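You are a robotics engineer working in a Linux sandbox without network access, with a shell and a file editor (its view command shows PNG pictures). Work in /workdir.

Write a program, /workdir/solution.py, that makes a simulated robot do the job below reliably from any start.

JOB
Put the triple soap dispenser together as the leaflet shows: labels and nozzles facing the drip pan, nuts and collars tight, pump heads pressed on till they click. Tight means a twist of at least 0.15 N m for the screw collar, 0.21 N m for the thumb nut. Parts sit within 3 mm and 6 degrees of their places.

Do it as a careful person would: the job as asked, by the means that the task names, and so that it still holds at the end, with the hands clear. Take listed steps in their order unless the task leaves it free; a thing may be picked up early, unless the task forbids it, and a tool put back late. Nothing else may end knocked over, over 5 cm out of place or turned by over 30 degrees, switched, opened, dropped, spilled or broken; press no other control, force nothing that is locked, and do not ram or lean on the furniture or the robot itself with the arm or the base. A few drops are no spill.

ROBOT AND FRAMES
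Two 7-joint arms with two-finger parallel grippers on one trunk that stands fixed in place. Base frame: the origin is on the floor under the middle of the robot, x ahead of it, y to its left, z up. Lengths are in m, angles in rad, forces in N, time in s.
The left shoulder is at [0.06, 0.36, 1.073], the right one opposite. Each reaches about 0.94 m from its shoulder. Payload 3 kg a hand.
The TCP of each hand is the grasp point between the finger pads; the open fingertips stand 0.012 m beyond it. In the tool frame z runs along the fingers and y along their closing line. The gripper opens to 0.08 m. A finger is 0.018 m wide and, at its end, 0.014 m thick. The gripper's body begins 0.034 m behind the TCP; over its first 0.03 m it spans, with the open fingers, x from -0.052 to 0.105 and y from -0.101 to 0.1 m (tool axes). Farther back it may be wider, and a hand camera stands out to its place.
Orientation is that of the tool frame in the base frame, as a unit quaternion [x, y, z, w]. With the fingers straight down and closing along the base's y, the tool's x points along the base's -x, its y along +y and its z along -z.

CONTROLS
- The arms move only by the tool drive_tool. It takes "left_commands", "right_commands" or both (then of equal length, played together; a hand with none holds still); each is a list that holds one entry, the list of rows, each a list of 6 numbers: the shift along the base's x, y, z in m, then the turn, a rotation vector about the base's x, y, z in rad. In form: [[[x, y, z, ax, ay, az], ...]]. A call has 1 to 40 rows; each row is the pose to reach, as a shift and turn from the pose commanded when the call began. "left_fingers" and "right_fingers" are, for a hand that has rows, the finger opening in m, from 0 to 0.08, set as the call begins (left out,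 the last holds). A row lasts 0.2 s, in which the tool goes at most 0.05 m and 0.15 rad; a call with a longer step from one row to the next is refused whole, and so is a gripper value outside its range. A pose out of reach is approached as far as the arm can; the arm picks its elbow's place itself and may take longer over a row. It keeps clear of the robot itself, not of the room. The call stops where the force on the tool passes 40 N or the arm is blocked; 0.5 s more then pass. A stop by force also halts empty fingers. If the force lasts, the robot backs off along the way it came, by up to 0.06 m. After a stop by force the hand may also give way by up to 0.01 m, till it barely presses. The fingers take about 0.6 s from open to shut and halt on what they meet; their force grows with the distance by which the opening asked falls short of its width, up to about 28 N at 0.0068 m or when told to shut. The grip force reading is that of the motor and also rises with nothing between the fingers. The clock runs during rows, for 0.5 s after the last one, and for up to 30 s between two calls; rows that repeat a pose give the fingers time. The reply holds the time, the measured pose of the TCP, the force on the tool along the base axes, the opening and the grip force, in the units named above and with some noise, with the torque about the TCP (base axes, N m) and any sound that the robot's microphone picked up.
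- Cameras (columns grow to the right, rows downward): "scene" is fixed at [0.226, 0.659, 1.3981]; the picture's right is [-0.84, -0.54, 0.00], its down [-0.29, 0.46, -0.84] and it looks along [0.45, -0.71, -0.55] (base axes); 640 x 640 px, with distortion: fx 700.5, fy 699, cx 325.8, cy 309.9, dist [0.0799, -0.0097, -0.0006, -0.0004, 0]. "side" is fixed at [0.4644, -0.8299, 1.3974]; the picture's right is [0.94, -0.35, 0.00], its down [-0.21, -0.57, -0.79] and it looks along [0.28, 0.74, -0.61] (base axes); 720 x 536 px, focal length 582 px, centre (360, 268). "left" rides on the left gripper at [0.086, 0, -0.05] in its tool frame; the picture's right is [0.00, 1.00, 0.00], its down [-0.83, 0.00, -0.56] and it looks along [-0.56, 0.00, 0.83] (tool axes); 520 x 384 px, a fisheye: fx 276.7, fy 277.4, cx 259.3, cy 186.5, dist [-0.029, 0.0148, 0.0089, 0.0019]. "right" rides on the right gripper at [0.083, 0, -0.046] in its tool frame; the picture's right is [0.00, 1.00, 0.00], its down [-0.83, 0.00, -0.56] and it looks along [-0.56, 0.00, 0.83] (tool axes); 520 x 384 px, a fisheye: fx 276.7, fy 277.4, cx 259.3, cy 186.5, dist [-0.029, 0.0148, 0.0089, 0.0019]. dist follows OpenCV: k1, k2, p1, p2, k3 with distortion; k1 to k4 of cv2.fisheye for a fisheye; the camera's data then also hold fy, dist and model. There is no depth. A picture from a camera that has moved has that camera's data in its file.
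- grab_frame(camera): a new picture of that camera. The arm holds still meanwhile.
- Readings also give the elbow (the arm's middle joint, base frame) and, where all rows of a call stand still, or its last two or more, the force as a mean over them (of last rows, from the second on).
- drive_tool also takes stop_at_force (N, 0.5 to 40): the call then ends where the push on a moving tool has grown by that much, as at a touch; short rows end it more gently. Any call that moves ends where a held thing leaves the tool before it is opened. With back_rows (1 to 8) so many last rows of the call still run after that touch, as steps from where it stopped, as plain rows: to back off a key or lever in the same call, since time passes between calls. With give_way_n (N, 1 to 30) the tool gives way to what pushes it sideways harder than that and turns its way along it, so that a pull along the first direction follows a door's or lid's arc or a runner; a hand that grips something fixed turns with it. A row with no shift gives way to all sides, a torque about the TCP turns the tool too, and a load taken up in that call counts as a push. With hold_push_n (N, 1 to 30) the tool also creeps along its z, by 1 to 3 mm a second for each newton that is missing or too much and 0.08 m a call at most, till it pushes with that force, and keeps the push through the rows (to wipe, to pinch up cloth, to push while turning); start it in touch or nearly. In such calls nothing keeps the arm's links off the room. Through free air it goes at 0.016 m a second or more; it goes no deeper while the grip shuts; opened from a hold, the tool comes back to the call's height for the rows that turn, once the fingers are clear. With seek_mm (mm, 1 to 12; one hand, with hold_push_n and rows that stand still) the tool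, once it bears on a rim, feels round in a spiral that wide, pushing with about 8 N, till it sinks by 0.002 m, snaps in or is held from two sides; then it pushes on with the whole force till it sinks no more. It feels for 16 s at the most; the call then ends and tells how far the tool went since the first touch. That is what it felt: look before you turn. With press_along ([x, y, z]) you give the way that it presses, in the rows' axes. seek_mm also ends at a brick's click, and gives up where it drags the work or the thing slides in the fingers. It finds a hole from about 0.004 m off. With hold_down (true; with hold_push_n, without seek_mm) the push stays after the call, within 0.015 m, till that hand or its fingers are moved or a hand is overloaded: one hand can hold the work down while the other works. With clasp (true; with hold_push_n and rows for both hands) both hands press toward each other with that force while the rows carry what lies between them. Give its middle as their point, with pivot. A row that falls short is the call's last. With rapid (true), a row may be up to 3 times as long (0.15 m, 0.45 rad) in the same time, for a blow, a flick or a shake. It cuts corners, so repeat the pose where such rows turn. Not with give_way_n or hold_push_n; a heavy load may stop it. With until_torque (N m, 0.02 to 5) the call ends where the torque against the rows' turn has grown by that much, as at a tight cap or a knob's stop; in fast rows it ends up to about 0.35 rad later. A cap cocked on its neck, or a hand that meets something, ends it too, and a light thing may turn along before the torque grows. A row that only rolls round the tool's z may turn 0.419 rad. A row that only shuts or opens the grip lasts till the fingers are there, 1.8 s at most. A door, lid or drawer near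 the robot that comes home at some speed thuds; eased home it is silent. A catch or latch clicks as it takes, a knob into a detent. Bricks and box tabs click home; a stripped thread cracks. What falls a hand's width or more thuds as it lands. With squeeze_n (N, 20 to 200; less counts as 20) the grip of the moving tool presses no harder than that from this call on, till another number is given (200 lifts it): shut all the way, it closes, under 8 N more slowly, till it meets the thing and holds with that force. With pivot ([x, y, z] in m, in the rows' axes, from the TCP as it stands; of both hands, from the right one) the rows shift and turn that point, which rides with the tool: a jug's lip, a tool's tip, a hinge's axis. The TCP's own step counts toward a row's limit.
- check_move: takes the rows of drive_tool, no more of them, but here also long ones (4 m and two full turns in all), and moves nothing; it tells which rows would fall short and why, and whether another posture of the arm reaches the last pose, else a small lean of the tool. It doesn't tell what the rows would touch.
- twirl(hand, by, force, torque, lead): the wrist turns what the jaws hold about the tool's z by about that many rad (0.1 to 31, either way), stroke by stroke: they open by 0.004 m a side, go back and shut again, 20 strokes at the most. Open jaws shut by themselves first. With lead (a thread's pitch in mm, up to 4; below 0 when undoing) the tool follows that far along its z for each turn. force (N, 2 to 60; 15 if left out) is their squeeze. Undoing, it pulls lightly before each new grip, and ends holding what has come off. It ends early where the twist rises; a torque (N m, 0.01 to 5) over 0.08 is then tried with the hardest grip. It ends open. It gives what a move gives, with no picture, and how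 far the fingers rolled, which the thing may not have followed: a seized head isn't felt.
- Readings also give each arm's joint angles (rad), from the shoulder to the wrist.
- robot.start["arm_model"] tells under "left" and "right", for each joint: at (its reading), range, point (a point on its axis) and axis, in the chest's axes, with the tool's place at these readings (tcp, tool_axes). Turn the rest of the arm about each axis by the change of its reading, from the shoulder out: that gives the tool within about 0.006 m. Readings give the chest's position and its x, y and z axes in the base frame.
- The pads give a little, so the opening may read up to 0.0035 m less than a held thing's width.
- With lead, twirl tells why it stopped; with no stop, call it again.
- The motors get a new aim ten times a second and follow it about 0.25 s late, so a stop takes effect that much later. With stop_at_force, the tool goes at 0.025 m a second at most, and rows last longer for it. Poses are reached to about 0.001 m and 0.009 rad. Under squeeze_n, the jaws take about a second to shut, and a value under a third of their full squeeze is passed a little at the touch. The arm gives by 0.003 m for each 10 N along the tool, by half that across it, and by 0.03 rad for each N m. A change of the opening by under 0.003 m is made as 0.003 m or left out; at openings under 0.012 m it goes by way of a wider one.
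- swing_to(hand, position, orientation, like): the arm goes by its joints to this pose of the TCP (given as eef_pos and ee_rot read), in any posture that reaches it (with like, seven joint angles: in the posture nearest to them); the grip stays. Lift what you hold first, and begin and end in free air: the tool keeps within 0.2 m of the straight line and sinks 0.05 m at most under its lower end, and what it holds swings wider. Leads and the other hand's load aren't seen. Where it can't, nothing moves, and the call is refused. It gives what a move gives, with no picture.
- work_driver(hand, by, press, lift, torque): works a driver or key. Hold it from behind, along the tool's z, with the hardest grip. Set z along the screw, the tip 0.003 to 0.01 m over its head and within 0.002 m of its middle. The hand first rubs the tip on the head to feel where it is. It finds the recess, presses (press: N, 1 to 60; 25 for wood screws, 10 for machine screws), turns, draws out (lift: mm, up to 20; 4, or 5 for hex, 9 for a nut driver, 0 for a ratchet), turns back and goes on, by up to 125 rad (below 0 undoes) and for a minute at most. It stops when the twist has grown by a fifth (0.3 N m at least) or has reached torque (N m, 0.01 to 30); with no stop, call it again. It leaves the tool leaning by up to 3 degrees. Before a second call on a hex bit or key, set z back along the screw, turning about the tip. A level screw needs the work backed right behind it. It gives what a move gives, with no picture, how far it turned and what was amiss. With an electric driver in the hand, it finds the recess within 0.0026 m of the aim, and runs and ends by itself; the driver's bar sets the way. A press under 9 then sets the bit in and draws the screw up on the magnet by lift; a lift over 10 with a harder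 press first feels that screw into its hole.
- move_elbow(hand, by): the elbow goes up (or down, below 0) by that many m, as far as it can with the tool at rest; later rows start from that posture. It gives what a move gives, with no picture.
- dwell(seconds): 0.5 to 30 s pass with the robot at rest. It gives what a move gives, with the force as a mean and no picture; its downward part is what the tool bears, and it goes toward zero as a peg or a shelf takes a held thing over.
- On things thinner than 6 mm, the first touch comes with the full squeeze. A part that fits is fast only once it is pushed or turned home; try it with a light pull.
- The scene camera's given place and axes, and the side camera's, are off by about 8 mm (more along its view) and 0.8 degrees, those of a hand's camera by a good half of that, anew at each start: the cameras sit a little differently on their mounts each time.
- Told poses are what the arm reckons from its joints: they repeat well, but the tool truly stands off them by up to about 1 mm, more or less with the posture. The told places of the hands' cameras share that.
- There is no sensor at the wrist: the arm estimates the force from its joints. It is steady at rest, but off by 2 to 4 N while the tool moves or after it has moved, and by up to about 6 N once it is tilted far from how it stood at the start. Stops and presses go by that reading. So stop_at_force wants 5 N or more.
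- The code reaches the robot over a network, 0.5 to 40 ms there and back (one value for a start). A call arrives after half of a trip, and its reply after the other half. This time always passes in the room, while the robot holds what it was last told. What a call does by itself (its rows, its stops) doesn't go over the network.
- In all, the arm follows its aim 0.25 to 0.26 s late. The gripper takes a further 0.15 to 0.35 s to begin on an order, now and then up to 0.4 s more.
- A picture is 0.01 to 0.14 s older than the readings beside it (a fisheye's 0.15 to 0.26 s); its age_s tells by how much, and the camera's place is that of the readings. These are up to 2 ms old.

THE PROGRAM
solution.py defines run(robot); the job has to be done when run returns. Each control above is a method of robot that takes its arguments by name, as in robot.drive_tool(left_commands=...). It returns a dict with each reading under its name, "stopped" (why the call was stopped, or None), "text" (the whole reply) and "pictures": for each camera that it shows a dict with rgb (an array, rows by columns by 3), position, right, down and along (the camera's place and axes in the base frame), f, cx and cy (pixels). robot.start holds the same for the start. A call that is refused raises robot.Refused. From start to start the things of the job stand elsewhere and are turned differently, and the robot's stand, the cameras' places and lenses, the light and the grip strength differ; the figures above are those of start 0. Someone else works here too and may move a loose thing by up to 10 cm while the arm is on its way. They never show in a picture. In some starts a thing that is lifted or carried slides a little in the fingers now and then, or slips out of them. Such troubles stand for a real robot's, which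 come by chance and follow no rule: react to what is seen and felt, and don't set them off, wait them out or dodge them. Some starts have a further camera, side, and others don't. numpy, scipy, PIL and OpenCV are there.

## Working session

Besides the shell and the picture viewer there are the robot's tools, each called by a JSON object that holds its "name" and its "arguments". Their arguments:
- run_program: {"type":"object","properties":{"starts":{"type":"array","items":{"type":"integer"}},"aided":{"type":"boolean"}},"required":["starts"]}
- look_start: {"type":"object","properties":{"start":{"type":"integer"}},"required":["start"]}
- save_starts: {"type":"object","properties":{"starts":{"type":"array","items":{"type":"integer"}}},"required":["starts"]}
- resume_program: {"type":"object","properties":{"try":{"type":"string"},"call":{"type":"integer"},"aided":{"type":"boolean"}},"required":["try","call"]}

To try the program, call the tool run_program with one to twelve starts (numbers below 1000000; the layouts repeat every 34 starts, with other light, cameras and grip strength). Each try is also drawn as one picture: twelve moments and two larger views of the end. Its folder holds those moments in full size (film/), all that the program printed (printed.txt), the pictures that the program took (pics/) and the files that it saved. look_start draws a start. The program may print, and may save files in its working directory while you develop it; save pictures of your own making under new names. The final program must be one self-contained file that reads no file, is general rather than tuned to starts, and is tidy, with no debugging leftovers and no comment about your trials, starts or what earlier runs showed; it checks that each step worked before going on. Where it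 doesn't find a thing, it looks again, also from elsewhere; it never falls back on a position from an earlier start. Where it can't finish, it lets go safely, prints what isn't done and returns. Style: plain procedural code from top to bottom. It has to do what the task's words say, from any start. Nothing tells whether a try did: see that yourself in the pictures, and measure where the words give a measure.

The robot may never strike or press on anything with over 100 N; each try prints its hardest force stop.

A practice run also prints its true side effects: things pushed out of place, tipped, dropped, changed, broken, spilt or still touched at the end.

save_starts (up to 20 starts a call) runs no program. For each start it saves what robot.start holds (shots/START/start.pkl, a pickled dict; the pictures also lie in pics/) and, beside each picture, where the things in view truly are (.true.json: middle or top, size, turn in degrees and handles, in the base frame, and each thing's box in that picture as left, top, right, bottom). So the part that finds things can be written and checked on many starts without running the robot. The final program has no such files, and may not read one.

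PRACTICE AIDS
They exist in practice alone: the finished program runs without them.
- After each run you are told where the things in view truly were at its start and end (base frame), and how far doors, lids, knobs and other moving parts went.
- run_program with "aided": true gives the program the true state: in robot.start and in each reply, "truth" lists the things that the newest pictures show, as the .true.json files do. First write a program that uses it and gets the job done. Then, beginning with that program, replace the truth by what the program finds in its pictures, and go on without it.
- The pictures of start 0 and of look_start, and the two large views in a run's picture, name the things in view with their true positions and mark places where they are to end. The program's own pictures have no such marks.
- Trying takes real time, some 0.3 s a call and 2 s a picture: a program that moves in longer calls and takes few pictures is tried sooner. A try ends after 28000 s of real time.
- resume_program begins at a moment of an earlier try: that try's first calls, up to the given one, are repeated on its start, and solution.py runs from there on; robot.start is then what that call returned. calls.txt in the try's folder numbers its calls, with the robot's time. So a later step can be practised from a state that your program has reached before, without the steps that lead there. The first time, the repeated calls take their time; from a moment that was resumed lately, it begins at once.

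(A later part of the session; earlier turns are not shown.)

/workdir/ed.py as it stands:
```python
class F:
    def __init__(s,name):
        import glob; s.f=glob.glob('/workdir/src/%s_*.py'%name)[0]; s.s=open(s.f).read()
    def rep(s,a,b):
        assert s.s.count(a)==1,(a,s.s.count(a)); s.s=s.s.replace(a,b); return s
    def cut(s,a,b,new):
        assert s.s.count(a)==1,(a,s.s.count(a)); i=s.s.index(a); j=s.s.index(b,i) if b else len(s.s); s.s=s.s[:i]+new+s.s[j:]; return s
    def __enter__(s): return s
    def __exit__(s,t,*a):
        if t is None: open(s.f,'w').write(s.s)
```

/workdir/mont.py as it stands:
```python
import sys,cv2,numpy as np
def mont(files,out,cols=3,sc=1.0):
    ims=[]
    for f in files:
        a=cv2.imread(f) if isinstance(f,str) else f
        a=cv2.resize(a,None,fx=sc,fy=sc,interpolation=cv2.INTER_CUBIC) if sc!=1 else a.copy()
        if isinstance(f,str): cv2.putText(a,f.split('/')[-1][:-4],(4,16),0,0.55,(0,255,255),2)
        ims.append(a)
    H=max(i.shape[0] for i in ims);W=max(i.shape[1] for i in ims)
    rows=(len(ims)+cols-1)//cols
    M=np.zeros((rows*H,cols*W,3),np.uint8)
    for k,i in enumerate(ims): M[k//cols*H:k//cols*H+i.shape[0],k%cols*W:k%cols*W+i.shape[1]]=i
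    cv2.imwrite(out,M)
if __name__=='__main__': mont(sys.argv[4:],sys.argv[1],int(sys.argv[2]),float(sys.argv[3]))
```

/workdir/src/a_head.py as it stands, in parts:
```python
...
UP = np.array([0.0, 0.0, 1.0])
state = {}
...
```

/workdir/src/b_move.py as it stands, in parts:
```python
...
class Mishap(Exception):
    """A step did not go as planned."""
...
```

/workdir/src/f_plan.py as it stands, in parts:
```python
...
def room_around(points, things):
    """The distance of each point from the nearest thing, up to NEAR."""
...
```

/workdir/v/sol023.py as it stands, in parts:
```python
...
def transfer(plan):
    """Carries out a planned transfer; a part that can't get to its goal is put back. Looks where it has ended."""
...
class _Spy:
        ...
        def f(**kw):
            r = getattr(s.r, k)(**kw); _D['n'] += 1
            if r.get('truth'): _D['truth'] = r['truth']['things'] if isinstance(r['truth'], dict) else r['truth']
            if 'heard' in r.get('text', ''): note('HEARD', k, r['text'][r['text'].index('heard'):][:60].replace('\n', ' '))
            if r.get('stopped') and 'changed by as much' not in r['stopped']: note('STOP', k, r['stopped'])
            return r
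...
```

```bash
cd /workdir && cat src/d_camera.py src/e_find.py
```

```text
# ---------------------------------------------------------------- cameras

# How far a hand's camera may sit off its told place, along and about its own axes.
MOUNT_SPREAD = np.array([0.005, 0.005, 0.008, 0.01, 0.01, 0.01])


def make_view(hand, picture, tool, width):
    u, _, v = np.linalg.svd(np.column_stack([picture['right'], picture['down'], picture['along']]))
    return dict(hand=hand, tool=tool, width=width, told=pose(picture['position'], u @ v), rgb=np.asarray(picture['rgb']),
                focal=np.array([picture['f'], picture['fy']]), centre=np.array([picture['cx'], picture['cy']]),
                lens=np.r_[picture['dist'][::-1], 1.0],
                smooth=cv2.GaussianBlur(np.sqrt(np.asarray(picture['rgb'], np.float32) + 10), (0, 0), 0.7))


def camera_pose(view, mount=None):
    return nudged(view['told'], state['mount'][view['hand']] if mount is None else mount)


def project(view, points, mount=None):
    camera = camera_pose(view, mount)
    local = (points - camera[:3, 3]) @ camera[:3, :3]
    radius = np.hypot(local[..., 0], local[..., 1]) + 1e-12
    angle = np.arctan2(radius, local[..., 2])
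    return view['centre'] + view['focal'] * local[..., :2] * (angle * np.polyval(view['lens'], angle ** 2) / radius)[..., None]


def sight_lines(view, pixels, mount=None):
    flat = (pixels - view['centre']) / view['focal']
    angle = radius = np.linalg.norm(flat, axis=1) + 1e-12
    for _ in range(8):
        angle = radius / np.polyval(view['lens'], angle ** 2)
    return np.c_[flat * (np.sin(angle) / radius)[:, None], np.cos(angle)] @ camera_pose(view, mount)[:3, :3].T


def sample(image, pixels, how=cv2.INTER_LINEAR):
    """The image's values at an array of pixels with two leading axes."""
    pixels = pixels.astype(np.float32)
    return cv2.remap(image, pixels[..., 0], pixels[..., 1], how)


def in_frame(view, pixels):
    height, width = view['rgb'].shape[:2]
    u, v = pixels[..., 0], pixels[..., 1]
    return (u > 6) & (u < width - 7) & (v > 6) & (v < 0.88 * height) & (np.hypot(u - width / 2, v - height / 2) < 0.57 * width)


def visible(view, points, things):
    """Tells for each point whether it is in the picture and not behind the fingers or one of the things."""
    eye = camera_pose(view)[:3, 3]
    seen = in_frame(view, project(view, points))
    fingers = finger_solids(view['width']) + [0, 0, 0, 0.002, 0.0015, 0.002, 0]
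    for solids, place in [(fingers, view['tool'])] + [(SHAPES[t['kind']]['solids'], t['pose']) for t in things]:
        inverse = np.linalg.inv(place)
        seen[seen] = ~hidden_by(solids, apply(inverse, points[seen]), apply(inverse, eye))
    return seen


def calibrate_by_features(views):
    """How the camera sits on its mount, from features that several of its pictures share."""
    sift = cv2.SIFT_create(1200, contrastThreshold=0.02)
    features = []
    for view in views:
        grey = cv2.resize(cv2.cvtColor(view['rgb'], cv2.COLOR_RGB2GRAY), None, fx=2, fy=2, interpolation=cv2.INTER_CUBIC)
        points, descriptors = sift.detectAndCompute(grey, None)
        features.append(((np.array([p.pt for p in points]) + 0.25) / 2 - 0.5, descriptors))
    pairs = []
    for i, j in itertools.combinations(range(len(views)), 2):
        matches = [m for m, other in cv2.BFMatcher().knnMatch(features[i][1], features[j][1], k=2)
                   if m.distance < 0.65 * other.distance]
        a, b = features[i][0][[m.queryIdx for m in matches]], features[j][0][[m.trainIdx for m in matches]]
        moved = np.linalg.norm(a - b, axis=1) > 3
        if moved.sum() > 3:
            pairs.append((views[i], views[j], a[moved], b[moved]))

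    def misfit(mount):
        errors = [mount / MOUNT_SPREAD]
        for one, other, a, b in pairs:
            baseline = camera_pose(other, mount)[:3, 3] - camera_pose(one, mount)[:3, 3]
            first, second = sight_lines(one, a, mount), sight_lines(other, b, mount)
            normals = np.cross(baseline, first), np.cross(baseline, second)
            errors.append(one['focal'][0] * np.sum(first * normals[1], axis=1) / np.linalg.norm(np.hstack(normals), axis=1))
        return np.concatenate(errors)

    mount = np.zeros(6)
    for scale in (3, 1, 0.4):
        mount = least_squares(misfit, mount, loss='cauchy', f_scale=scale, x_scale=0.001).x
    return mount


# ---------------------------------------------------------------- fitting shapes to edges

def visible_edges(view, thing, others):
    """Points on the thing's edges that the picture should show: in its own frame, as pixels, and their normals."""
    place, eye = thing['pose'], camera_pose(view)[:3, 3]
    spacing = max(0.002, 0.018 * np.linalg.norm(eye - place[:3, 3]))
    samples = edge_samples(thing['kind'], apply(np.linalg.inv(place), eye), spacing)
    samples = samples[visible(view, apply(place, samples[:, :3]), [thing, *others])]
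    pixels = project(view, apply(place, samples[:, :3]))
    tangent = unit(project(view, apply(place, samples[:, :3] + 1e-4 * samples[:, 3:])) - pixels)
    return samples[:, :3], pixels, tangent[:, ::-1] * (-1, 1)


def edge_field(view):
    """Each pixel's edge as a vector at twice the angle of its normal, up to 1 long on the edge's crest."""
    if 'field' not in view:
        across, down = (cv2.Sobel(view['smooth'], -1, *order, scale=0.125) for order in ((1, 0), (0, 1)))
        field = np.stack([np.sum(across ** 2 - down ** 2, axis=2), np.sum(2 * across * down, axis=2)], axis=-1)
        view['field'] = field / (cv2.dilate(np.linalg.norm(field, axis=2), np.ones((5, 5)))[..., None] + 0.1)
    return view['field']


def align(thing, views, others, spread, frame):
    """Tries many steps within the spread and returns the one that lays the thing's edges best on the pictures'."""
    edges = [visible_edges(view, thing, others) for view in views]
    count = max(25, sum(len(points) for points, _, _ in edges))
    steps = np.zeros((30, 6))
    for blur, shrink in ((3, 1.2), (2, 0.5), (1.3, 0.25), (0.8, 0.12), (0.5, 0.06)):
        tried = np.repeat(np.vstack([steps, np.zeros((4, 6))]), 30, axis=0)
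        steps = np.vstack([steps, tried + shrink * spread * state['random'].normal(size=tried.shape)])
        scores = -0.006 * np.sum((steps / spread) ** 2, axis=1)
        for view, (points, _, normals) in zip(views, edges):
            if len(points):
                local = apply(np.linalg.inv(frame) @ thing['pose'], points)
                moved = local @ Rotation.from_rotvec(-steps[:, 3:]).as_matrix() + steps[:, None, :3]
                field = sample(cv2.GaussianBlur(edge_field(view), (0, 0), blur), project(view, apply(frame, moved)))
                doubled = np.c_[normals[:, 0] ** 2 - normals[:, 1] ** 2, 2 * normals[:, 0] * normals[:, 1]]
                scores += np.hypot(1, blur) * np.sum(field * doubled, axis=(1, 2)) / count
        steps = steps[np.argsort(-scores)[:30]]
    return steps[0]


def match_edges(view, thing, others, reach):
    """Looks across each visible model edge for the picture's edge.

    Returns the model points, the pixels found, the edges' normals and how many points were tried."""
    points, pixels, normal = visible_edges(view, thing, others)
    if not len(points):
        return points, pixels, normal, 0
    tangent = normal[:, ::-1] * (1, -1)
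    offsets = np.arange(-reach - 1, reach + 1.01, 0.25)
    across = pixels[:, None] + offsets[:, None] * normal[:, None]
    profile = sum(sample(view['smooth'], across + side * tangent[:, None], cv2.INTER_CUBIC) for side in (-1.2, 0, 1.2)) / 3
    slope = np.linalg.norm(profile[:, 4:] - profile[:, :-4], axis=2)
    before, here, after = slope[:, :-2], slope[:, 1:-1], slope[:, 2:]
    offsets = offsets[3:-3]
    merit = np.sqrt(here) * np.exp(-0.5 * (offsets / reach) ** 2) * ((here >= before) & (here >= after) & (here > 0.3))
    best = np.arange(len(merit)), merit.argmax(1)
    found = merit[best] > 0
    fine = 0.125 * (before[best] - after[best]) / np.minimum(before[best] - 2 * here[best] + after[best], -1e-6)
    targets = pixels + (offsets[best[1]] + fine)[:, None] * normal
    return points[found], targets[found], normal[found], len(points)


def fit(thing, views, others, spread, reaches=None, frame=None, with_mount=False):
    """Moves a thing so that its edges lie on those in the pictures. Returns the share of edges that agree.

    The spread tells how far it may be off along and about the axes of the frame (the base's, if none is given)."""
    anchor = thing['pose']
    if frame is None:
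        frame = pose(middle(thing))
    offset = np.linalg.inv(frame) @ anchor
    mount = state['mount'][views[0]['hand']]
    spread = np.r_[spread, MOUNT_SPREAD / 4] if with_mount else np.array(spread)
    step = np.zeros(len(spread))
    if reaches is None:
        step, reaches = align(thing, views, others, spread, frame), (2, 1.5, 1.5)
        thing['pose'] = nudged(frame, step) @ offset
    for reach in reaches:
        matches = [match_edges(view, thing, others, reach) for view in views]

        def misfit(values):
            place = nudged(frame, values[:6]) @ offset
            return np.concatenate([
                np.sum((project(view, apply(place, points), mount + values[6:] if with_mount else None) - targets) * normals, axis=1)
                for view, (points, targets, normals, _) in zip(views, matches)])

        errors = misfit(step)
        slopes = np.column_stack([(misfit(step + 1e-5 * e) - errors) / 1e-5 for e in np.eye(len(step))])
        change = np.zeros(len(step))
        for scale in (reach, reach / 2, reach / 3, reach / 3):
            weights = 1 / (1 + ((errors + slopes @ change) / scale) ** 2) * min(1, 60 / max(1, len(errors)))
            change = -np.linalg.solve(slopes.T * weights @ slopes + np.diag(spread ** -2.0),
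                                      slopes.T * weights @ errors + step / spread ** 2)
        step += change
        thing['pose'] = nudged(frame, step[:6]) @ offset
        if with_mount:
            state['mount'][views[0]['hand']] = mount + step[6:]
    return np.sum(abs(misfit(step)) < 0.7) / max(25, sum(match[3] for match in matches))


def refit(thing, views, others, spread, frame=None):
    """Fits a thing close to where it is thought to be, or farther off if the pictures clearly agree better there."""
    far = dict(thing)
    share = fit(thing, views, others, 0.4 * np.array(spread), (2.5, 2, 1.5), frame)
    far_share = fit(far, views, others, spread, None, frame)
    if far_share > share + 0.08:
        thing['pose'], share = far['pose'], far_share
    return share


# ---------------------------------------------------------------- finding things

# Colours as log(red / green) and log(blue / green), counted from the mat's.
TINTS = {'mat': (0, 0), 'wood': (0.37, -0.31), 'grey': (0.21, -0.04), 'cloth': (0.95, 0.05),
         'shampoo': (0.66, -0.63), 'conditioner': (0.45, 0.04), 'body wash': (-0.22, -0.44)}
# How bright the grey parts are, as the log of their ratio to the mat.
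TONES = {'pan': (0, 9), 'pump': (-0.1, 9), 'grate': (-9, 0.35), 'nut': (-9, 0.15), 'head': (-9, 0.15)}
CELL = 0.002
CELLS = np.stack(np.meshgrid(np.arange(0.5, 0.96, CELL), np.arange(-0.8, 0.8, CELL), [0.0], indexing='ij'), axis=-1)[:, :, 0]

# The ways a part can rest, as turns about its x and y in degrees, and the turn about the vertical after which it repeats.
RESTS = {'flask': [(0, 0, 90), (0, 90, 360)],
         'pan': [(0, 0, 180)],
         'grate': [(0, 0, 180)],
         'bar': [(0, 0, 180)],
         'collar': [(0, 0, 1)],
         'nut': [(0, 0, 1)],
         'head': [(0, 0, 360)],
         'pump': [(0, 84, 360)]}


def tints_of(colours, hand):
    logs = np.log((colours + np.float32(8)) / (state['mat colour'][hand] + 8))
    return logs[..., ::2] - logs[..., 1:2], logs[..., 1]


def learn_mat_colour(view):
    """The mat is the bluest large area on the table."""
    pixels = project(view, CELLS[30:180:3, 200:600:3] + TABLE_HEIGHT * UP)
    colours = sample(view['rgb'], pixels)[in_frame(view, pixels)] + 1.0
    blueness = np.log(colours[:, 2] / colours[:, 0])
    state['mat colour'][view['hand']] = np.median(colours[abs(blueness - np.percentile(blueness, 80)) < 0.08], axis=0)


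def likeness(view, thing):
    """An image that tells how well each pixel's colour suits the thing."""
    if 'classes' not in view:
        tints, view['tones'] = tints_of(cv2.GaussianBlur(view['rgb'], (0, 0), 0.8), view['hand'])
        nearest = np.argmin([np.sum((tints - np.float32(tint)) ** 2, axis=2) for tint in TINTS.values()], axis=0)
        view['classes'] = {name: nearest == i for i, name in enumerate(TINTS)}
    grey, tones = view['classes']['grey'], view['tones']
    if thing['kind'] == 'flask':
        return np.float32(view['classes'][thing['name']] + 0.7 * grey)
    in_own_shadow = view['tool'][2, 3] < TABLE_HEIGHT + 0.15
    low, high = (-9, 9) if in_own_shadow else TONES.get(thing['kind'], (-9, 9))
    return np.float32((grey | (tones < -1.2)) & (tones > low) & (tones < high))


def uncovered(view, things):
    """An image that is 1 where the picture shows neither the fingers nor one of the things."""
    image = np.ones(view['rgb'].shape[:2], np.uint8)
    fingers = finger_solids(view['width']) + [0, 0, 0, 0.003, 0.003, 0.003, 0]
    camera = camera_pose(view)
    for solids, place in [(fingers, view['tool'])] + [(SHAPES[t['kind']]['solids'], t['pose']) for t in things]:
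        for solid in solids:
            points = apply(place, surface_points(solid[None], max(solid[3:6]) / 2))
            points = points[unit(points - camera[:3, 3]) @ camera[:3, 2] > 0.2]
            if len(points):
                cv2.fillConvexPoly(image, cv2.convexHull(np.int32(project(view, points).round())), 0)
    return cv2.erode(image, np.ones((3, 3)))


def ground_height(points, grounds=(MAT, *SUPPORTS)):
    mat = state['mat']['pose']
    local = apply(np.linalg.inv(mat), points)
    heights = [np.where((abs(local[..., :2] - solid[:2]) < solid[3:5]).all(-1), solid[2] + solid[5], -MAT_THICKNESS) for solid in grounds]
    return mat[2, 3] + np.max(heights, axis=0)


TIPPINGS = Rotation.from_rotvec([(x, y, 0) for x in range(-20, 21) for y in range(-20, 21) if np.hypot(x, y) < 21], degrees=True).as_matrix()


def turned_about(place, centre, rotation):
    return pose(centre, rotation) @ shifted(place, -centre)


def set_down(part):
    """The pose in which the part comes to rest on the ground below it, tipping a little if it must."""
    centre = middle(part)
    skin = apply(part['pose'], SKIN[part['kind']])
    heights = np.max(ground_height(skin) - TIPPINGS[:, 2] @ (skin - centre).T, axis=1)
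    best = np.argmin(heights + 0.004 * np.arccos(TIPPINGS[:, 2, 2]) ** 2)
    return shifted(turned_about(part['pose'], centre, TIPPINGS[best]), (heights[best] - centre[2]) * UP)


def occupancy(thing, views, masks, points):
    """For each point of a level grid, how far the pictures agree that the thing's colour is there."""
    total, weight = np.zeros(points.shape[:2]), np.zeros(points.shape[:2])
    for view, mask in zip(views, masks):
        pixels = project(view, points)
        distance = np.linalg.norm(points - camera_pose(view)[:3, 3], axis=2)
        counts = in_frame(view, pixels) * sample(mask, pixels, cv2.INTER_NEAREST) * (distance < 0.55) / distance ** 2
        total += counts * sample(likeness(view, thing), pixels)
        weight += counts
    return np.float32(((total + 0.5) / (weight + 1)) ** 2)


def best_matches(occupied, solids, rotation, height, yaws, count):
    """Where the cut through the solids at that height suits the occupied cells best: score, cell and rotation."""
    size = int((np.max(np.linalg.norm(abs(solids[:, :3]) + solids[:, 3:6], axis=1)) + 0.012) / CELL)
    steps = np.arange(-size, size + 1) * CELL
    plane = np.stack(np.meshgrid(steps, steps, [height], indexing='ij'), axis=-1).reshape(-1, 3)
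    scores = []
    for yaw in yaws:
        depth = distance_to(solids, plane @ turn(UP, yaw) @ rotation).reshape(len(steps), -1)
        inside = depth < 0.0005
        around = cv2.dilate(np.uint8(inside), cv2.getStructuringElement(cv2.MORPH_ELLIPSE, (9, 9))) & ~inside
        scores.append(cv2.filter2D(occupied, -1, np.float32(inside / inside.sum() - around / around.sum())))
    best = np.max(scores, axis=0)
    peaks = np.argwhere(best == cv2.dilate(best, np.ones((9, 9))))
    peaks = sorted(map(tuple, peaks), key=lambda cell: -best[cell])[:count]
    return [(best[cell], cell, turn(UP, yaws[np.argmax([score[cell] for score in scores])]) @ rotation) for cell in peaks]


def find_base(views, kind):
    """Looks for the base all over the table. Returns the share of its edges that agree, and the base."""
    base = dict(kind=kind)
    occupied = occupancy(base, views, [uncovered(view, []) for view in views], CELLS + (TABLE_HEIGHT + 0.02) * UP)
    found = []
    for _, cell, rotation in best_matches(occupied, np.array([PLATE]), np.eye(3), 0.01, np.radians(range(-21, 22, 3)), 3):
        place = pose(CELLS[cell] + (TABLE_HEIGHT + MAT_THICKNESS) * UP, rotation)
        trial = dict(base, pose=place)
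        share = fit(trial, views, [], (0.01, 0.01, 0.01, 0.002, 0.002, 0.05), (8, 6, 4, 3, 2, 1.5))
        found.append((share, trial))
    return max(found, key=lambda entry: entry[0])


def best_views(thing, views, others, count=4):
    """The pictures that show most of the thing from close by."""
    skin = apply(thing['pose'], SKIN[thing['kind']][::7])
    worth = [np.mean(visible(view, skin, others)) ** 2 / np.linalg.norm(camera_pose(view)[:3, 3] - middle(thing)) for view in views]
    return [views[i] for i in np.argsort(worth)[::-1][:count] if worth[i] >= 0.2 * max(worth)]


def coloured_share(thing, views, others):
    """How much of what the pictures should show of the thing has its colour."""
    skin = apply(thing['pose'], SKIN[thing['kind']])
    values = [sample(likeness(view, thing), project(view, skin)[None])[0, visible(view, skin, others)] for view in views]
    return np.sum(np.concatenate(values)) / max(1, sum(map(len, values)))


def search(part, views, others):
    """Looks for a part that rests on the table or the mat. Returns the best score and the pose that has it."""
    kind = part['kind']
    masks = [uncovered(view, others) for view in views]
    local = apply(np.linalg.inv(state['mat']['pose']), CELLS)
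    on_table = (abs(local[..., 1]) < 0.6) & (local[..., 0] > -0.255) & (local[..., 0] < 0.15)
    ground, guesses = ground_height(CELLS, [MAT]), []
    for about_x, about_y, period in RESTS[kind]:
        rotation = turn((0, 1, 0), np.radians(about_y)) @ turn((1, 0, 0), np.radians(about_x))
        heights = SKIN[kind] @ rotation[2]
        cut = np.clip(np.percentile(heights, 70), heights.min() + 0.004, heights.min() + 0.03)
        levels = (0.01, 0.7 * np.ptp(heights)) if kind == 'flask' else (cut - heights.min(),)
        occupied = on_table * np.min([occupancy(part, views, masks, CELLS + (ground + level)[..., None] * UP) for level in levels], axis=0)
        step = 4 if kind in ('bar', 'pan', 'grate', 'pump') else 10
        guesses += best_matches(occupied, SHAPES[kind]['solids'], rotation, cut, np.radians(range(0, period, step)), 3)
    best = max(score for score, _, _ in guesses)
    trials = [dict(part, pose=pose(CELLS[cell], rotation)) for score, cell, rotation in guesses if score >= best - 0.4 * abs(best)]
    for trial in trials:
        trial['pose'] = set_down(trial)
        chosen = best_views(trial, views, others)
        slide_onto_colour(trial, chosen, others)
        settle(trial, chosen, others, (5, 4, 3))
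    return polish(max(trials, key=lambda trial: trial['score']), views, others)


def slide_onto_colour(part, views, others):
    """Shifts and turns a part over the ground until the pictures show its colour all over it."""
    centre = middle(part)
    skin = apply(part['pose'], state['random'].choice(SKIN[part['kind']], 200))
    seen = [skin[visible(view, skin, others)] - centre for view in views]
    images = [cv2.GaussianBlur(likeness(view, part), (0, 0), 1.5) for view in views]
    best, spread = np.zeros(3), np.array([0.01, 0.01, 0.028 / np.max(np.linalg.norm((skin - centre)[:, :2], axis=1))])
    for shrink in (1, 0.6, 0.3, 0.15):
        steps = best + shrink * spread * np.vstack([np.zeros(3), state['random'].uniform(-1, 1, (400, 3))])
        turns = Rotation.from_rotvec(-steps[:, 2:] * UP).as_matrix()
        scores = sum(sample(image, project(view, points @ turns + centre + (steps * (1, 1, 0))[:, None])).sum(1)
                     for view, image, points in zip(views, images, seen) if len(points))
        best = steps[np.argmax(scores)]
    part['pose'] = shifted(turned_about(part['pose'], centre, turn(UP, best[2])), best * (1, 1, 0))
    part['pose'] = set_down(part)


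def levelling(rotation):
    """The turn that sets the most upright of the rotation's axes exactly upright, and its angle."""
    axis = rotation[:, np.argmax(abs(rotation[2]))]
    error = np.cross(axis, np.sign(axis[2]) * UP)
    angle = np.arcsin(np.linalg.norm(error))
    return turn(unit(error), angle), angle


def settle(part, views, others, reaches):
    """Fits a resting part's pose from a rough one and scores it by its edges, its colour and its height."""
    tilt = 0.02 if part['kind'] in ('pan', 'nut', 'collar') else 0.07
    fit(part, views, others, (0.005, 0.005, 0.003, tilt, tilt, 0.15), reaches)
    level, angle = levelling(part['pose'][:3, :3])
    if angle < 0.07:
        part['pose'], tilt = turned_about(part['pose'], middle(part), level), 0.001
    share = fit(part, views, others, (0.002, 0.002, 0.002, tilt, tilt, 0.1), (2, 1.5))
    skin = apply(part['pose'], SKIN[part['kind']])
    off_ground = max(0, abs(np.min(skin[:, 2] - ground_height(skin))) - 0.005)
    part['score'] = share * coloured_share(part, views, others) / (1 + (off_ground / 0.004) ** 2)


def polish(part, views, others):
    """Fits the part again from poses near its own and returns the best fit."""
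    views = best_views(part, views, others)
    settle(part, views, others, (3,))
    for attempt in range(24):
        if part['score'] > (0.6 if attempt < 6 else 0.45):
            break
        step = state['random'].normal(size=6) * (0.003, 0.003, 0.002, 0.12, 0.12, 0.15)
        trial = dict(part, pose=shifted(turned_about(part['pose'], middle(part), turn(step[3:], 1)), step[:3]))
        if attempt % 2 == 0 or attempt < 6 and part['kind'] == 'pan':
            trial['pose'] = set_down(trial)
        settle(trial, views, others, (5, 4, 3))
        if trial['score'] > part['score'] + 0.02:
            part = trial
    return part


def read_label(flask, views):
    """Turns the flask's frame so that its label lies toward -x, as far as the faces seen so far tell."""
    patches = np.array([[(-0.0242, y, z) for y in np.linspace(-0.013, 0.013, 9) for z in np.linspace(*span, 4)]
                        for span in ((0.036, 0.062), (0.072, 0.077))])
    faces, sureness = flask['faces'], flask['sureness']
    for face, view in itertools.product(range(4), views):
        place = flask['pose'] @ pose(rotation=turn(UP, face * np.pi / 2))
        points = apply(place, patches)
        toward = camera_pose(view)[:3, 3] - points[0].mean(0)
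        facing = unit(toward) @ -place[:3, 0]
        worth = facing / max(0.15, np.linalg.norm(toward))
        seen = visible(view, points.reshape(-1, 3), scenery(flask)).reshape(2, -1)
        if facing > 0.2 and seen.mean(1).min() > 0.5 and worth > sureness[face]:
            likeness(view, flask)
            tones, grey = (sample(np.float32(image), project(view, points)) for image in (view['tones'], view['classes']['grey']))
            faces[face] = tones[0, seen[0]].mean() - tones[1, seen[1]].mean() + 0.3 * grey[0, seen[0]].mean()
            sureness[face] = worth
    best = int(np.argmax(faces))
    flask.update(pose=flask['pose'] @ pose(rotation=turn(UP, best * np.pi / 2)), faces=np.roll(faces, -best), sureness=np.roll(sureness, -best))


def forget_label(flask):
    flask.update(faces=np.full(4, 0.45), sureness=np.zeros(4))


def label_is_known(flask):
    return flask['faces'][0] > 0.45 or np.count_nonzero(flask['sureness']) == 3
```

```bash
cd /workdir && cat t21.py && cat t10.py && cat pall.sh && cat mkres.py && cat lg.sh && cat mk.sh
```

```text
from t10 import *
for s,xy in ((17,(.062,-.253)),(67,(-.05,-.272))):
    world_from_truth(s,np.random.default_rng(s),.4*(s>33)); inv=np.linalg.inv(state['mat']['pose'])
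    part=min(parts_named('head'),key=lambda p:np.linalg.norm((inv@p['pose'])[:2,3]-xy)); state['parts']=[part]
    things=obstacles(part); out=[]; print(s,(inv@part['pose'])[:3,3],'rise',free_height(part))
    for g in GRIPS['head']:
        hand='right'; a=part['pose']@g['tool']
        if np.isfinite(strain(hand,a)):
            t=tightness(hand,a,g['open'],things)
            body=np.vstack([apply(a, HAND_SKIN), wrist_point(hand, a) + WRIST_SKIN])
            out.append((t,g['width'],g['open'],g['tool'][:3,3].round(3),float(strain(hand,a)),a[:3,2].round(2),'fing',1000*room_around(apply(a,finger_skin(round(g['open'],3))),things).min(),'body',1000*room_around(body,things).min(),t<1 and plan_grip(hand,a,g,part,things,free_height(part)) is not None))
    for e in sorted(out,key=lambda e:e[0])[:6]: print('  ',*[round(x,3) if isinstance(x,float) else x for x in e])
from off import *
state['setbacks']=[]
def world_from_truth(s,rng,jog):
    y0=y0of(s); S=pose((.765,y0,.749)); state['mat']=dict(kind='mat',pose=S); state['base']=dict(kind='base',pose=S); P=[]
    for t in truth(s):
        k=t['name'].split()[-1]; th=true_thing(t); 
        if k=='pump': continue
        if k=='flask' and t['tilt']>45:
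            R=turn(UP,np.radians(t['yaw']+rng.choice([0,180])))@turn((0,1,0),np.pi/2)@turn(UP,rng.integers(4)*np.pi/2); th['pose']=pose(np.array(t['centre'])-R@MID[k],R)
        if t['tilt'] and k!='head': th['pose']=set_down(th)
        P.append(th)
    for p in HOLDERS['pump']: P.append(dict(kind='pump',name='pump',pose=S@pose(p)))
    state['parts']=P
    for i,p in enumerate(P): p.update(number=i,lost=False,mounted=False,done=False)
    while sum(p['kind']=='nut' for p in P)<2:
        n=dict(kind='nut',name='nut',number=len(P),lost=False,mounted=False,done=False,pose=S@pose((rng.uniform(-.14,.07),rng.uniform(-.365,-.27),0)))
        if room_around(apply(n['pose'],SKIN['nut']),scenery()).min()>.008: P.append(n)
    for p in P:
        if p['kind'] in ('head','nut','collar','flask') and rng.random()<jog:
            for _ in range(50):
                a=rng.uniform(0,7); q=dict(p,pose=shifted(turned_about(p['pose'],middle(p),turn(UP,rng.normal()*.3)),rng.uniform(.03,.1)*np.array([np.cos(a),np.sin(a),0])))
                sk=apply(q['pose'],SKIN[q['kind']]); L=apply(np.linalg.inv(S),middle(q))
                if np.ptp(ground_height(sk))==0 and room_around(sk,scenery(p)).min()>.012 and -.19<L[0]<.1 and not -.265<L[1]<-.18: p['pose']=set_down(q); break
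def desc(p):
    l=lambda T: int(round(np.degrees(np.arccos(min(1,-T[2,2])))))
    return f"{p['hand'][0]}{l(p['pick']['tool'])}>{l(p['place']['tool'])}{'s' if p['goal']['spare'] else ''}:{p['cost']:.1f}"
def do(name,support,offset):
    o=[]; t0=time.time()
    for k in range(7):
        C=[p for p in state['parts'] if p['name']==name and not p['done']]
        plans=[]
        for c in C:
            p=plan_move(c,goals_at(c['kind'],support,np.array(offset)))
            if p: plans.append(p)
            if p and p['cost']<.6: break
        if not plans:
            plans=[p for p in map(plan_clearing,C) if p][:1]; o.append('CLEAR')
        if not plans or k==6:
            L=np.linalg.inv(state['mat']['pose'])@C[0]['pose']
            print(name[:4],*o,'FAIL!!!',L[:2,3].round(3),int(np.degrees(np.arctan2(L[1,0],L[0,0]))),end=' | '); C[0].update(done=True,mounted=True,pose=goals_at(C[0]['kind'],support,np.array(offset))[0]['pose']); return C[0]
        p=min(plans,key=lambda p:p['cost']); o.append(desc(p)); p['part']['pose']=p['goal']['pose']
        if not p['goal']['spare']: break
    p["part"].update(done=True,mounted=True); print(name[:4],*o,f'({time.time()-t0:.0f}s)' if time.time()-t0>3 else '',end='| '); return p['part']
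if __name__=='__main__':
  for s in map(int,sys.argv[1:]):
    world_from_truth(s,np.random.default_rng(s),.4*(s>33)); S=state['base']; print('\n==',s,y0of(s))
    pan=do('pan',S,(-.062,0,.012)); do('grate',pan,(0,0,.004))
    bar=[p for p in state['parts'] if p['kind']=='bar'][0]
    p=plan_transfer(bar,[dict(pose=q,spare=True,cost=0) for q in spare_places(bar)],{},5); print('park',desc(p) if p else 'FAIL!!!',end=' | '); bar['pose']=spare_places(bar)[0]
    F=[do(n,S,(0,y,.012)) for n,y in list(POCKETS.items())[::-1]]
    do('bar',S,(0,0,.104))
    for y in POSTS: do('nut',S,(0,y,.1135))
    P=[do('pump',f,(0,0,.116)) for f in F[::-1]]
    for f in F: do('collar',f,(0,0,.1095))
    for p in P: do('head',p,(0,0,.024))
a=${1:-0}; export OMP_NUM_THREADS=1 OPENBLAS_NUM_THREADS=1
(python t10.py $(seq $a $((a+16))) > v/p1.txt &  python t10.py $(seq $((a+17)) $((a+33))) > v/p2.txt; wait); cat v/p1.txt v/p2.txt | python -c "
import sys,re
for l in sys.stdin:
    if l.startswith('=='): h=l.strip()
    elif l.strip():
        x=' | '.join(p.strip() for p in l.split('|') if 'FAIL' in p or 'CLEAR' in p or re.search(r'(4\d|5\d)>|>(4\d|5\d)|\(\d\d\d',p))
        if x: print(h,x)
"
"""mkres.py RUN n,n,.. [extra.py]: builds solution.py that restores the pickled state at those looks when resumed there"""
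import sys,pickle,base64,zlib,os
run=sys.argv[1]; V={e['n']:e for e in pickle.load(open(f'runs/{run}/views.pkl','rb'))}
T={int(l.split()[0]):float(l.split()[1]) for l in open(f'runs/{run}/calls.txt') if l[0].isdigit()}
S={n:(T[n],V[n]['state']) for n in map(int,sys.argv[2].split(','))}
open('res.py','w').write("_RESUME=_pickle.loads(__import__('zlib').decompress(__import__('base64').b64decode(%r)))\n"%base64.b64encode(zlib.compress(pickle.dumps(S))).decode()+(open(sys.argv[3]).read() if len(sys.argv)>3 else ''))
os.system('./mk.sh res.py')
#!/bin/bash
# lg.sh RUN from to [extra grep -v pattern]: compact log
grep -v -E 'first|calibrated|touch|STOP|gripped' runs/$1/log.txt | sed -E 's/TRUTH//; s/-?0\.000/0/g; s/(\): )?it sank and bears.*/sank/; s/\] \[[-0-9. ]*\]$/]/; /PLAN/! s/(-?[0-9]\.[0-9])[0-9]{2}\b/\1/g; s/ [-0-9., ]*\]* *(chest|xes).*//; s/the twist at the wrist rose to the//' | awk -v a=$2 -v b=$3 '$1>=a && $1<=b' | grep -v -E "confirm.* 0\.[5-9][0-9] [01]\.[0-9][0-9] ${4:+|$4}" | cut -c1-125
#!/bin/sh
cd /workdir
if [ "$1" = final ]; then cat src/[a-z]_*.py | grep -v '# DEV$' > solution.py
else cat src/[a-z]_*.py src/zz_dev.py $1 > solution.py; fi
python -c "import solution" && wc -l solution.py
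```

{"name": "look_start", "arguments": {"start": 17}}

```text
t: 0.0
left_eef_pos: [0.6353, 0.257, 1.0768]
left_ee_rot: [0.0, 1.0, 0.0, 0.0]
left_ft_force: [0.0, -0.1, 0.0]
left_ft_torque: [0.0, 0.0, 0.01]
left_width: 0.0801
left_grip_force: 0.1
left_joint angles: [0.112, 0.105, 0.066, 1.922, -0.007, 1.115, 0.182]
left_elbow: [0.1741, 0.3419, 1.3792]
right_eef_pos: [0.5951, -0.3397, 1.0302]
right_ee_rot: [0.0, 1.0, 0.0, 0.0]
right_ft_force: [-0.2, 0.0, 0.2]
right_ft_torque: [-0.01, -0.02, -0.02]
right_width: 0.0801
right_grip_force: 0.1
right_joint angles: [0.019, 0.009, 0.017, 2.169, 0.0, 0.965, 0.038]
right_elbow: [0.145, -0.357, 1.3881]
chest position: [0.0002, -0.0, 1.073]
chest axes: [[1.0, 0.0, 0.0], [0.0, 1.0, 0.0], [0.0, 0.0, 1.0]]
pictures: runs/025_start17/pics/000_scene.png, runs/025_start17/pics/000_right.png, runs/025_start17/pics/000_left.png, runs/025_start17/pics/000_side.png
```

View /workdir/runs/025_start17/pics/000_right.png

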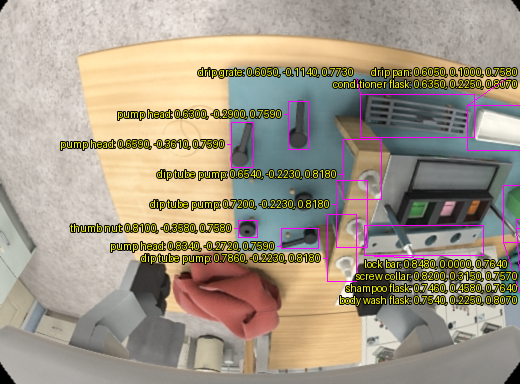

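```bash
cd /workdir && python - <<'E'
from ed import F
with F('c') as f:
    f.rep("0.4), 0.26, (z, z + 0.03))","0.4), 0.225, (z, z + 0.03))")
E
./mk.sh && python t21.py
```

```text
1793 solution.py
17 [ 0.0618 -0.2533  0.    ] rise 0.092
   0.987 0.008 0.022 [-0.04   0.     0.024] 0.174 [ 0.  0. -1.] fing 4.0 body 2.182 True
   0.987 0.008 0.014 [-0.04   0.     0.024] 0.174 [ 0.  0. -1.] fing 4.0 body 2.182 True
   1.037 0.023 0.037 [-0.007  0.002  0.022] 1.082 [-0.07  0.7  -0.71] fing 6.947 body 1.481 False
   1.037 0.023 0.037 [-0.006  0.003  0.022] 0.861 [ 0.09  0.7  -0.71] fing 2.424 body 1.481 False
   1.037 0.023 0.029 [-0.007  0.002  0.022] 1.082 [-0.07  0.7  -0.71] fing 6.108 body 1.481 False
   1.037 0.023 0.029 [-0.006  0.003  0.022] 0.861 [ 0.09  0.7  -0.71] fing 2.408 body 1.481 False
67 [-0.0496 -0.2718  0.    ] rise 0.008
   1.019 0.063 0.077 [-0.02  -0.007  0.02 ] 0.524 [-0.13  0.48 -0.87] fing 0.904 body 11.488 False
   1.019 0.063 0.069 [-0.02  -0.007  0.02 ] 0.524 [-0.13  0.48 -0.87] fing 0.904 body 11.488 False
   1.043 0.063 0.077 [-0.02  -0.006  0.02 ] 0.419 [-0.1   0.39 -0.91] fing 0.787 body 14.196 False
   1.043 0.063 0.069 [-0.02  -0.006  0.02 ] 0.419 [-0.1   0.39 -0.91] fing 0.787 body 14.196 False
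   1.043 0.063 0.077 [-0.02  -0.007  0.02 ] 0.611 [-0.15  0.55 -0.82] fing 0.784 body 1.536 False
   1.053 0.063 0.077 [-0.02  -0.006  0.021] 0.314 [-0.08  0.3  -0.95] fing 0.737 body 6.961 False
```

```bash
cd /workdir && python - <<'E'
from ed import F
with F('f') as f:
    f.rep("""    return next((height for height in np.arange(0.008, 0.13, 0.002) if room_around(skin + height * UP, things).min() > 0.0035), 0.13)""",
"""    return 0.003 + next((height for height in np.arange(0.005, 0.127, 0.002) if room_around(skin + height * UP, things).min() > 0.0006), 0.127)""")
    f.rep("""    return max(0, (0.006 - fingers.min()) / 0.005, (0.016 - body.min()) / 0.014, (0.006 - carried.min(initial=1)) / 0.005)""",
"""    return max(0, (0.006 - fingers.min()) / 0.005, (0.016 - body.min()) / 0.014, (0.006 - carried.min(initial=1)) / 0.005) / state['leeway']""")
with F('h') as f:
    f.rep("""            part['lost'] = True
        raise Mishap('there is no way to move the ' + name)
    transfer(plan)
    return None
""","""            part['lost'] = True
        state['leeway'] = min(1.3, state['leeway'] + 0.1)
        raise Mishap('there is no way to move the ' + name)
    transfer(plan)
    state['leeway'] = 1.0
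    return None
""")
with F('z_main') as f:
    f.rep("'tangled': False,","'tangled': False, 'leeway': 1.0,")
E
grep -n "state\['setbacks'\]=\[\]" t10.py off.py; sed -i "s/^state\['setbacks'\]=\[\]/state['setbacks']=[]; state['leeway']=1.0/" t10.py; ./mk.sh && python t21.py | head -4; cat ed.py; cat off.py | head -40
```

```text
t10.py:2:state['setbacks']=[]
1795 solution.py
17 [ 0.0618 -0.2533  0.    ] rise 0.008
   0.987 0.008 0.022 [-0.04   0.     0.024] 0.174 [ 0.  0. -1.] fing 4.0 body 2.182 True
   0.987 0.008 0.014 [-0.04   0.     0.024] 0.174 [ 0.  0. -1.] fing 4.0 body 2.182 True
   1.037 0.023 0.037 [-0.007  0.002  0.022] 1.082 [-0.07  0.7  -0.71] fing 6.947 body 1.481 False
class F:
    def __init__(s,name):
        import glob; s.f=glob.glob('/workdir/src/%s_*.py'%name)[0]; s.s=open(s.f).read()
    def rep(s,a,b):
        assert s.s.count(a)==1,(a,s.s.count(a)); s.s=s.s.replace(a,b); return s
    def cut(s,a,b,new):
        assert s.s.count(a)==1,(a,s.s.count(a)); i=s.s.index(a); j=s.s.index(b,i) if b else len(s.s); s.s=s.s[:i]+new+s.s[j:]; return s
    def __enter__(s): return s
    def __exit__(s,t,*a):
        if t is None: open(s.f,'w').write(s.s)
import os; os.path.exists('/workdir/v/o.png') and os.remove('/workdir/v/o.png')
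import glob,json,os,pickle,time,sys
src=''.join(open(f).read() for f in sorted(glob.glob('/workdir/src/[a-y]_*.py')))
exec(compile(src,'src','exec'))
np.set_printoptions(suppress=True,linewidth=200,precision=4)
CAM={'left':np.array([.086,0,-.05]),'right':np.array([.083,0,-.046])}
RC=np.array([[0,1,0],[-.829,0,-.559],[-.559,0,.829]]).T
def loadview(f,width=.08):
    p=json.load(open(f[:-4]+'.json')); p['rgb']=cv2.imread(f)[:,:,::-1].copy(); h=f[:-4].split('_')[-1]
    v=make_view(h,p,None,width); R=v['told'][:3,:3]@RC.T; v['tool']=pose(v['told'][:3,3]-R@CAM[h],R); v['name']=f
    return v
def survey(s):
    return {h:[loadview(f) for f in sorted(glob.glob(f'runs/014_start{s}/pics/*{h}.png'))[1:]] for h in HANDS}
STARTS=[0,2,3,4,11,14,16,19,24,25,28,32]
def truth(s):
    T={}
    for f in glob.glob(f'shots/{s%34}/pics/*.true.json'):
        for t in json.load(open(f))['things']: T[(t['name'],tuple(t['centre']))]=t
    return list(T.values())
def y0of(s): return [t for t in truth(s) if t['name']=='lock bar'][0]['centre'][1]
def draw(view,things,others=(),sc=3,crop=None,found=False):
    a=cv2.resize(view['rgb'][:,:,::-1],None,fx=sc,fy=sc,interpolation=cv2.INTER_CUBIC); allp=[]
    for t in things:
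        eye=camera_pose(view)[:3,3]; sp=max(.001,.008*np.linalg.norm(eye-t['pose'][:3,3]))
        S=edge_samples(t['kind'],apply(np.linalg.inv(t['pose']),eye),sp); P=apply(t['pose'],S[:,:3]); P=P[visible(view,P,[*things,*others])]
        uv=(project(view,P)+.5)*sc-.5; allp.append(uv)
        for q in uv: cv2.circle(a,(int(round(q[0])),int(round(q[1]))),1 if sc>2 else 0,(0,0,255),-1)
    if crop:
        c=allp[0].mean(0) if len(allp[0]) else (0,0); a=cv2.getRectSubPix(a,(crop,crop),(float(round(c[0])),float(round(c[1]))))
    return a
state['mount']={h:np.zeros(6) for h in HANDS}
from mont import mont
KIND={'flask':'flask','pump':'pump','bar':'bar','pan':'pan','grate':'grate','collar':'collar','head':'head','nut':'nut'}
MID={'flask':(0,0,.058),'pump':(0,0,-.035),'bar':(0,0,.003),'pan':(0,0,.009),'grate':(0,0,.014),'collar':(0,0,.0085),'head':(-.02,0,.01),'nut':(0,0,.0085)}
def true_thing(t,dy=np.zeros(3)):
    k=t['name'].split()[-1]; R=turn(UP,np.radians(t['yaw']+90))
    return dict(kind=k,name=t['name'].replace(' flask','') if k=='flask' else k,pose=pose(np.array(t['centre'])-R@MID[k]+dy,R),tilt=t['tilt'])
def setup(s):
    C=pickle.load(open('v/cal2.pkl','rb'))
    for h in HANDS: state['mount'][h]=C[s,h][1]Traceback (most recent call last):
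  File "<stdin>", line 19, in <module>
  File "/workdir/ed.py", line 3, in __init__
    import glob; s.f=glob.glob('/workdir/src/%s_*.py'%name)[0]; s.s=open(s.f).read()
                     ~~~~~~~~~~~~~~~~~~~~~~~~~~~~~~~~~~~~~~^^^
IndexError: list index out of range
```

```bash
cd /workdir && python - <<'E'
from ed import F
with F('z') as f:
    f.rep("'tangled': False,","'tangled': False, 'leeway': 1.0,")
E
grep -c leeway src/z_main.py; ./mk.sh; (bash pall.sh 0 > v/pall0.txt 2>&1; bash pall.sh 34 > v/pall34.txt 2>&1) > /dev/null 2>&1 &
sleep 1
```

```text
1
1795 solution.py
```

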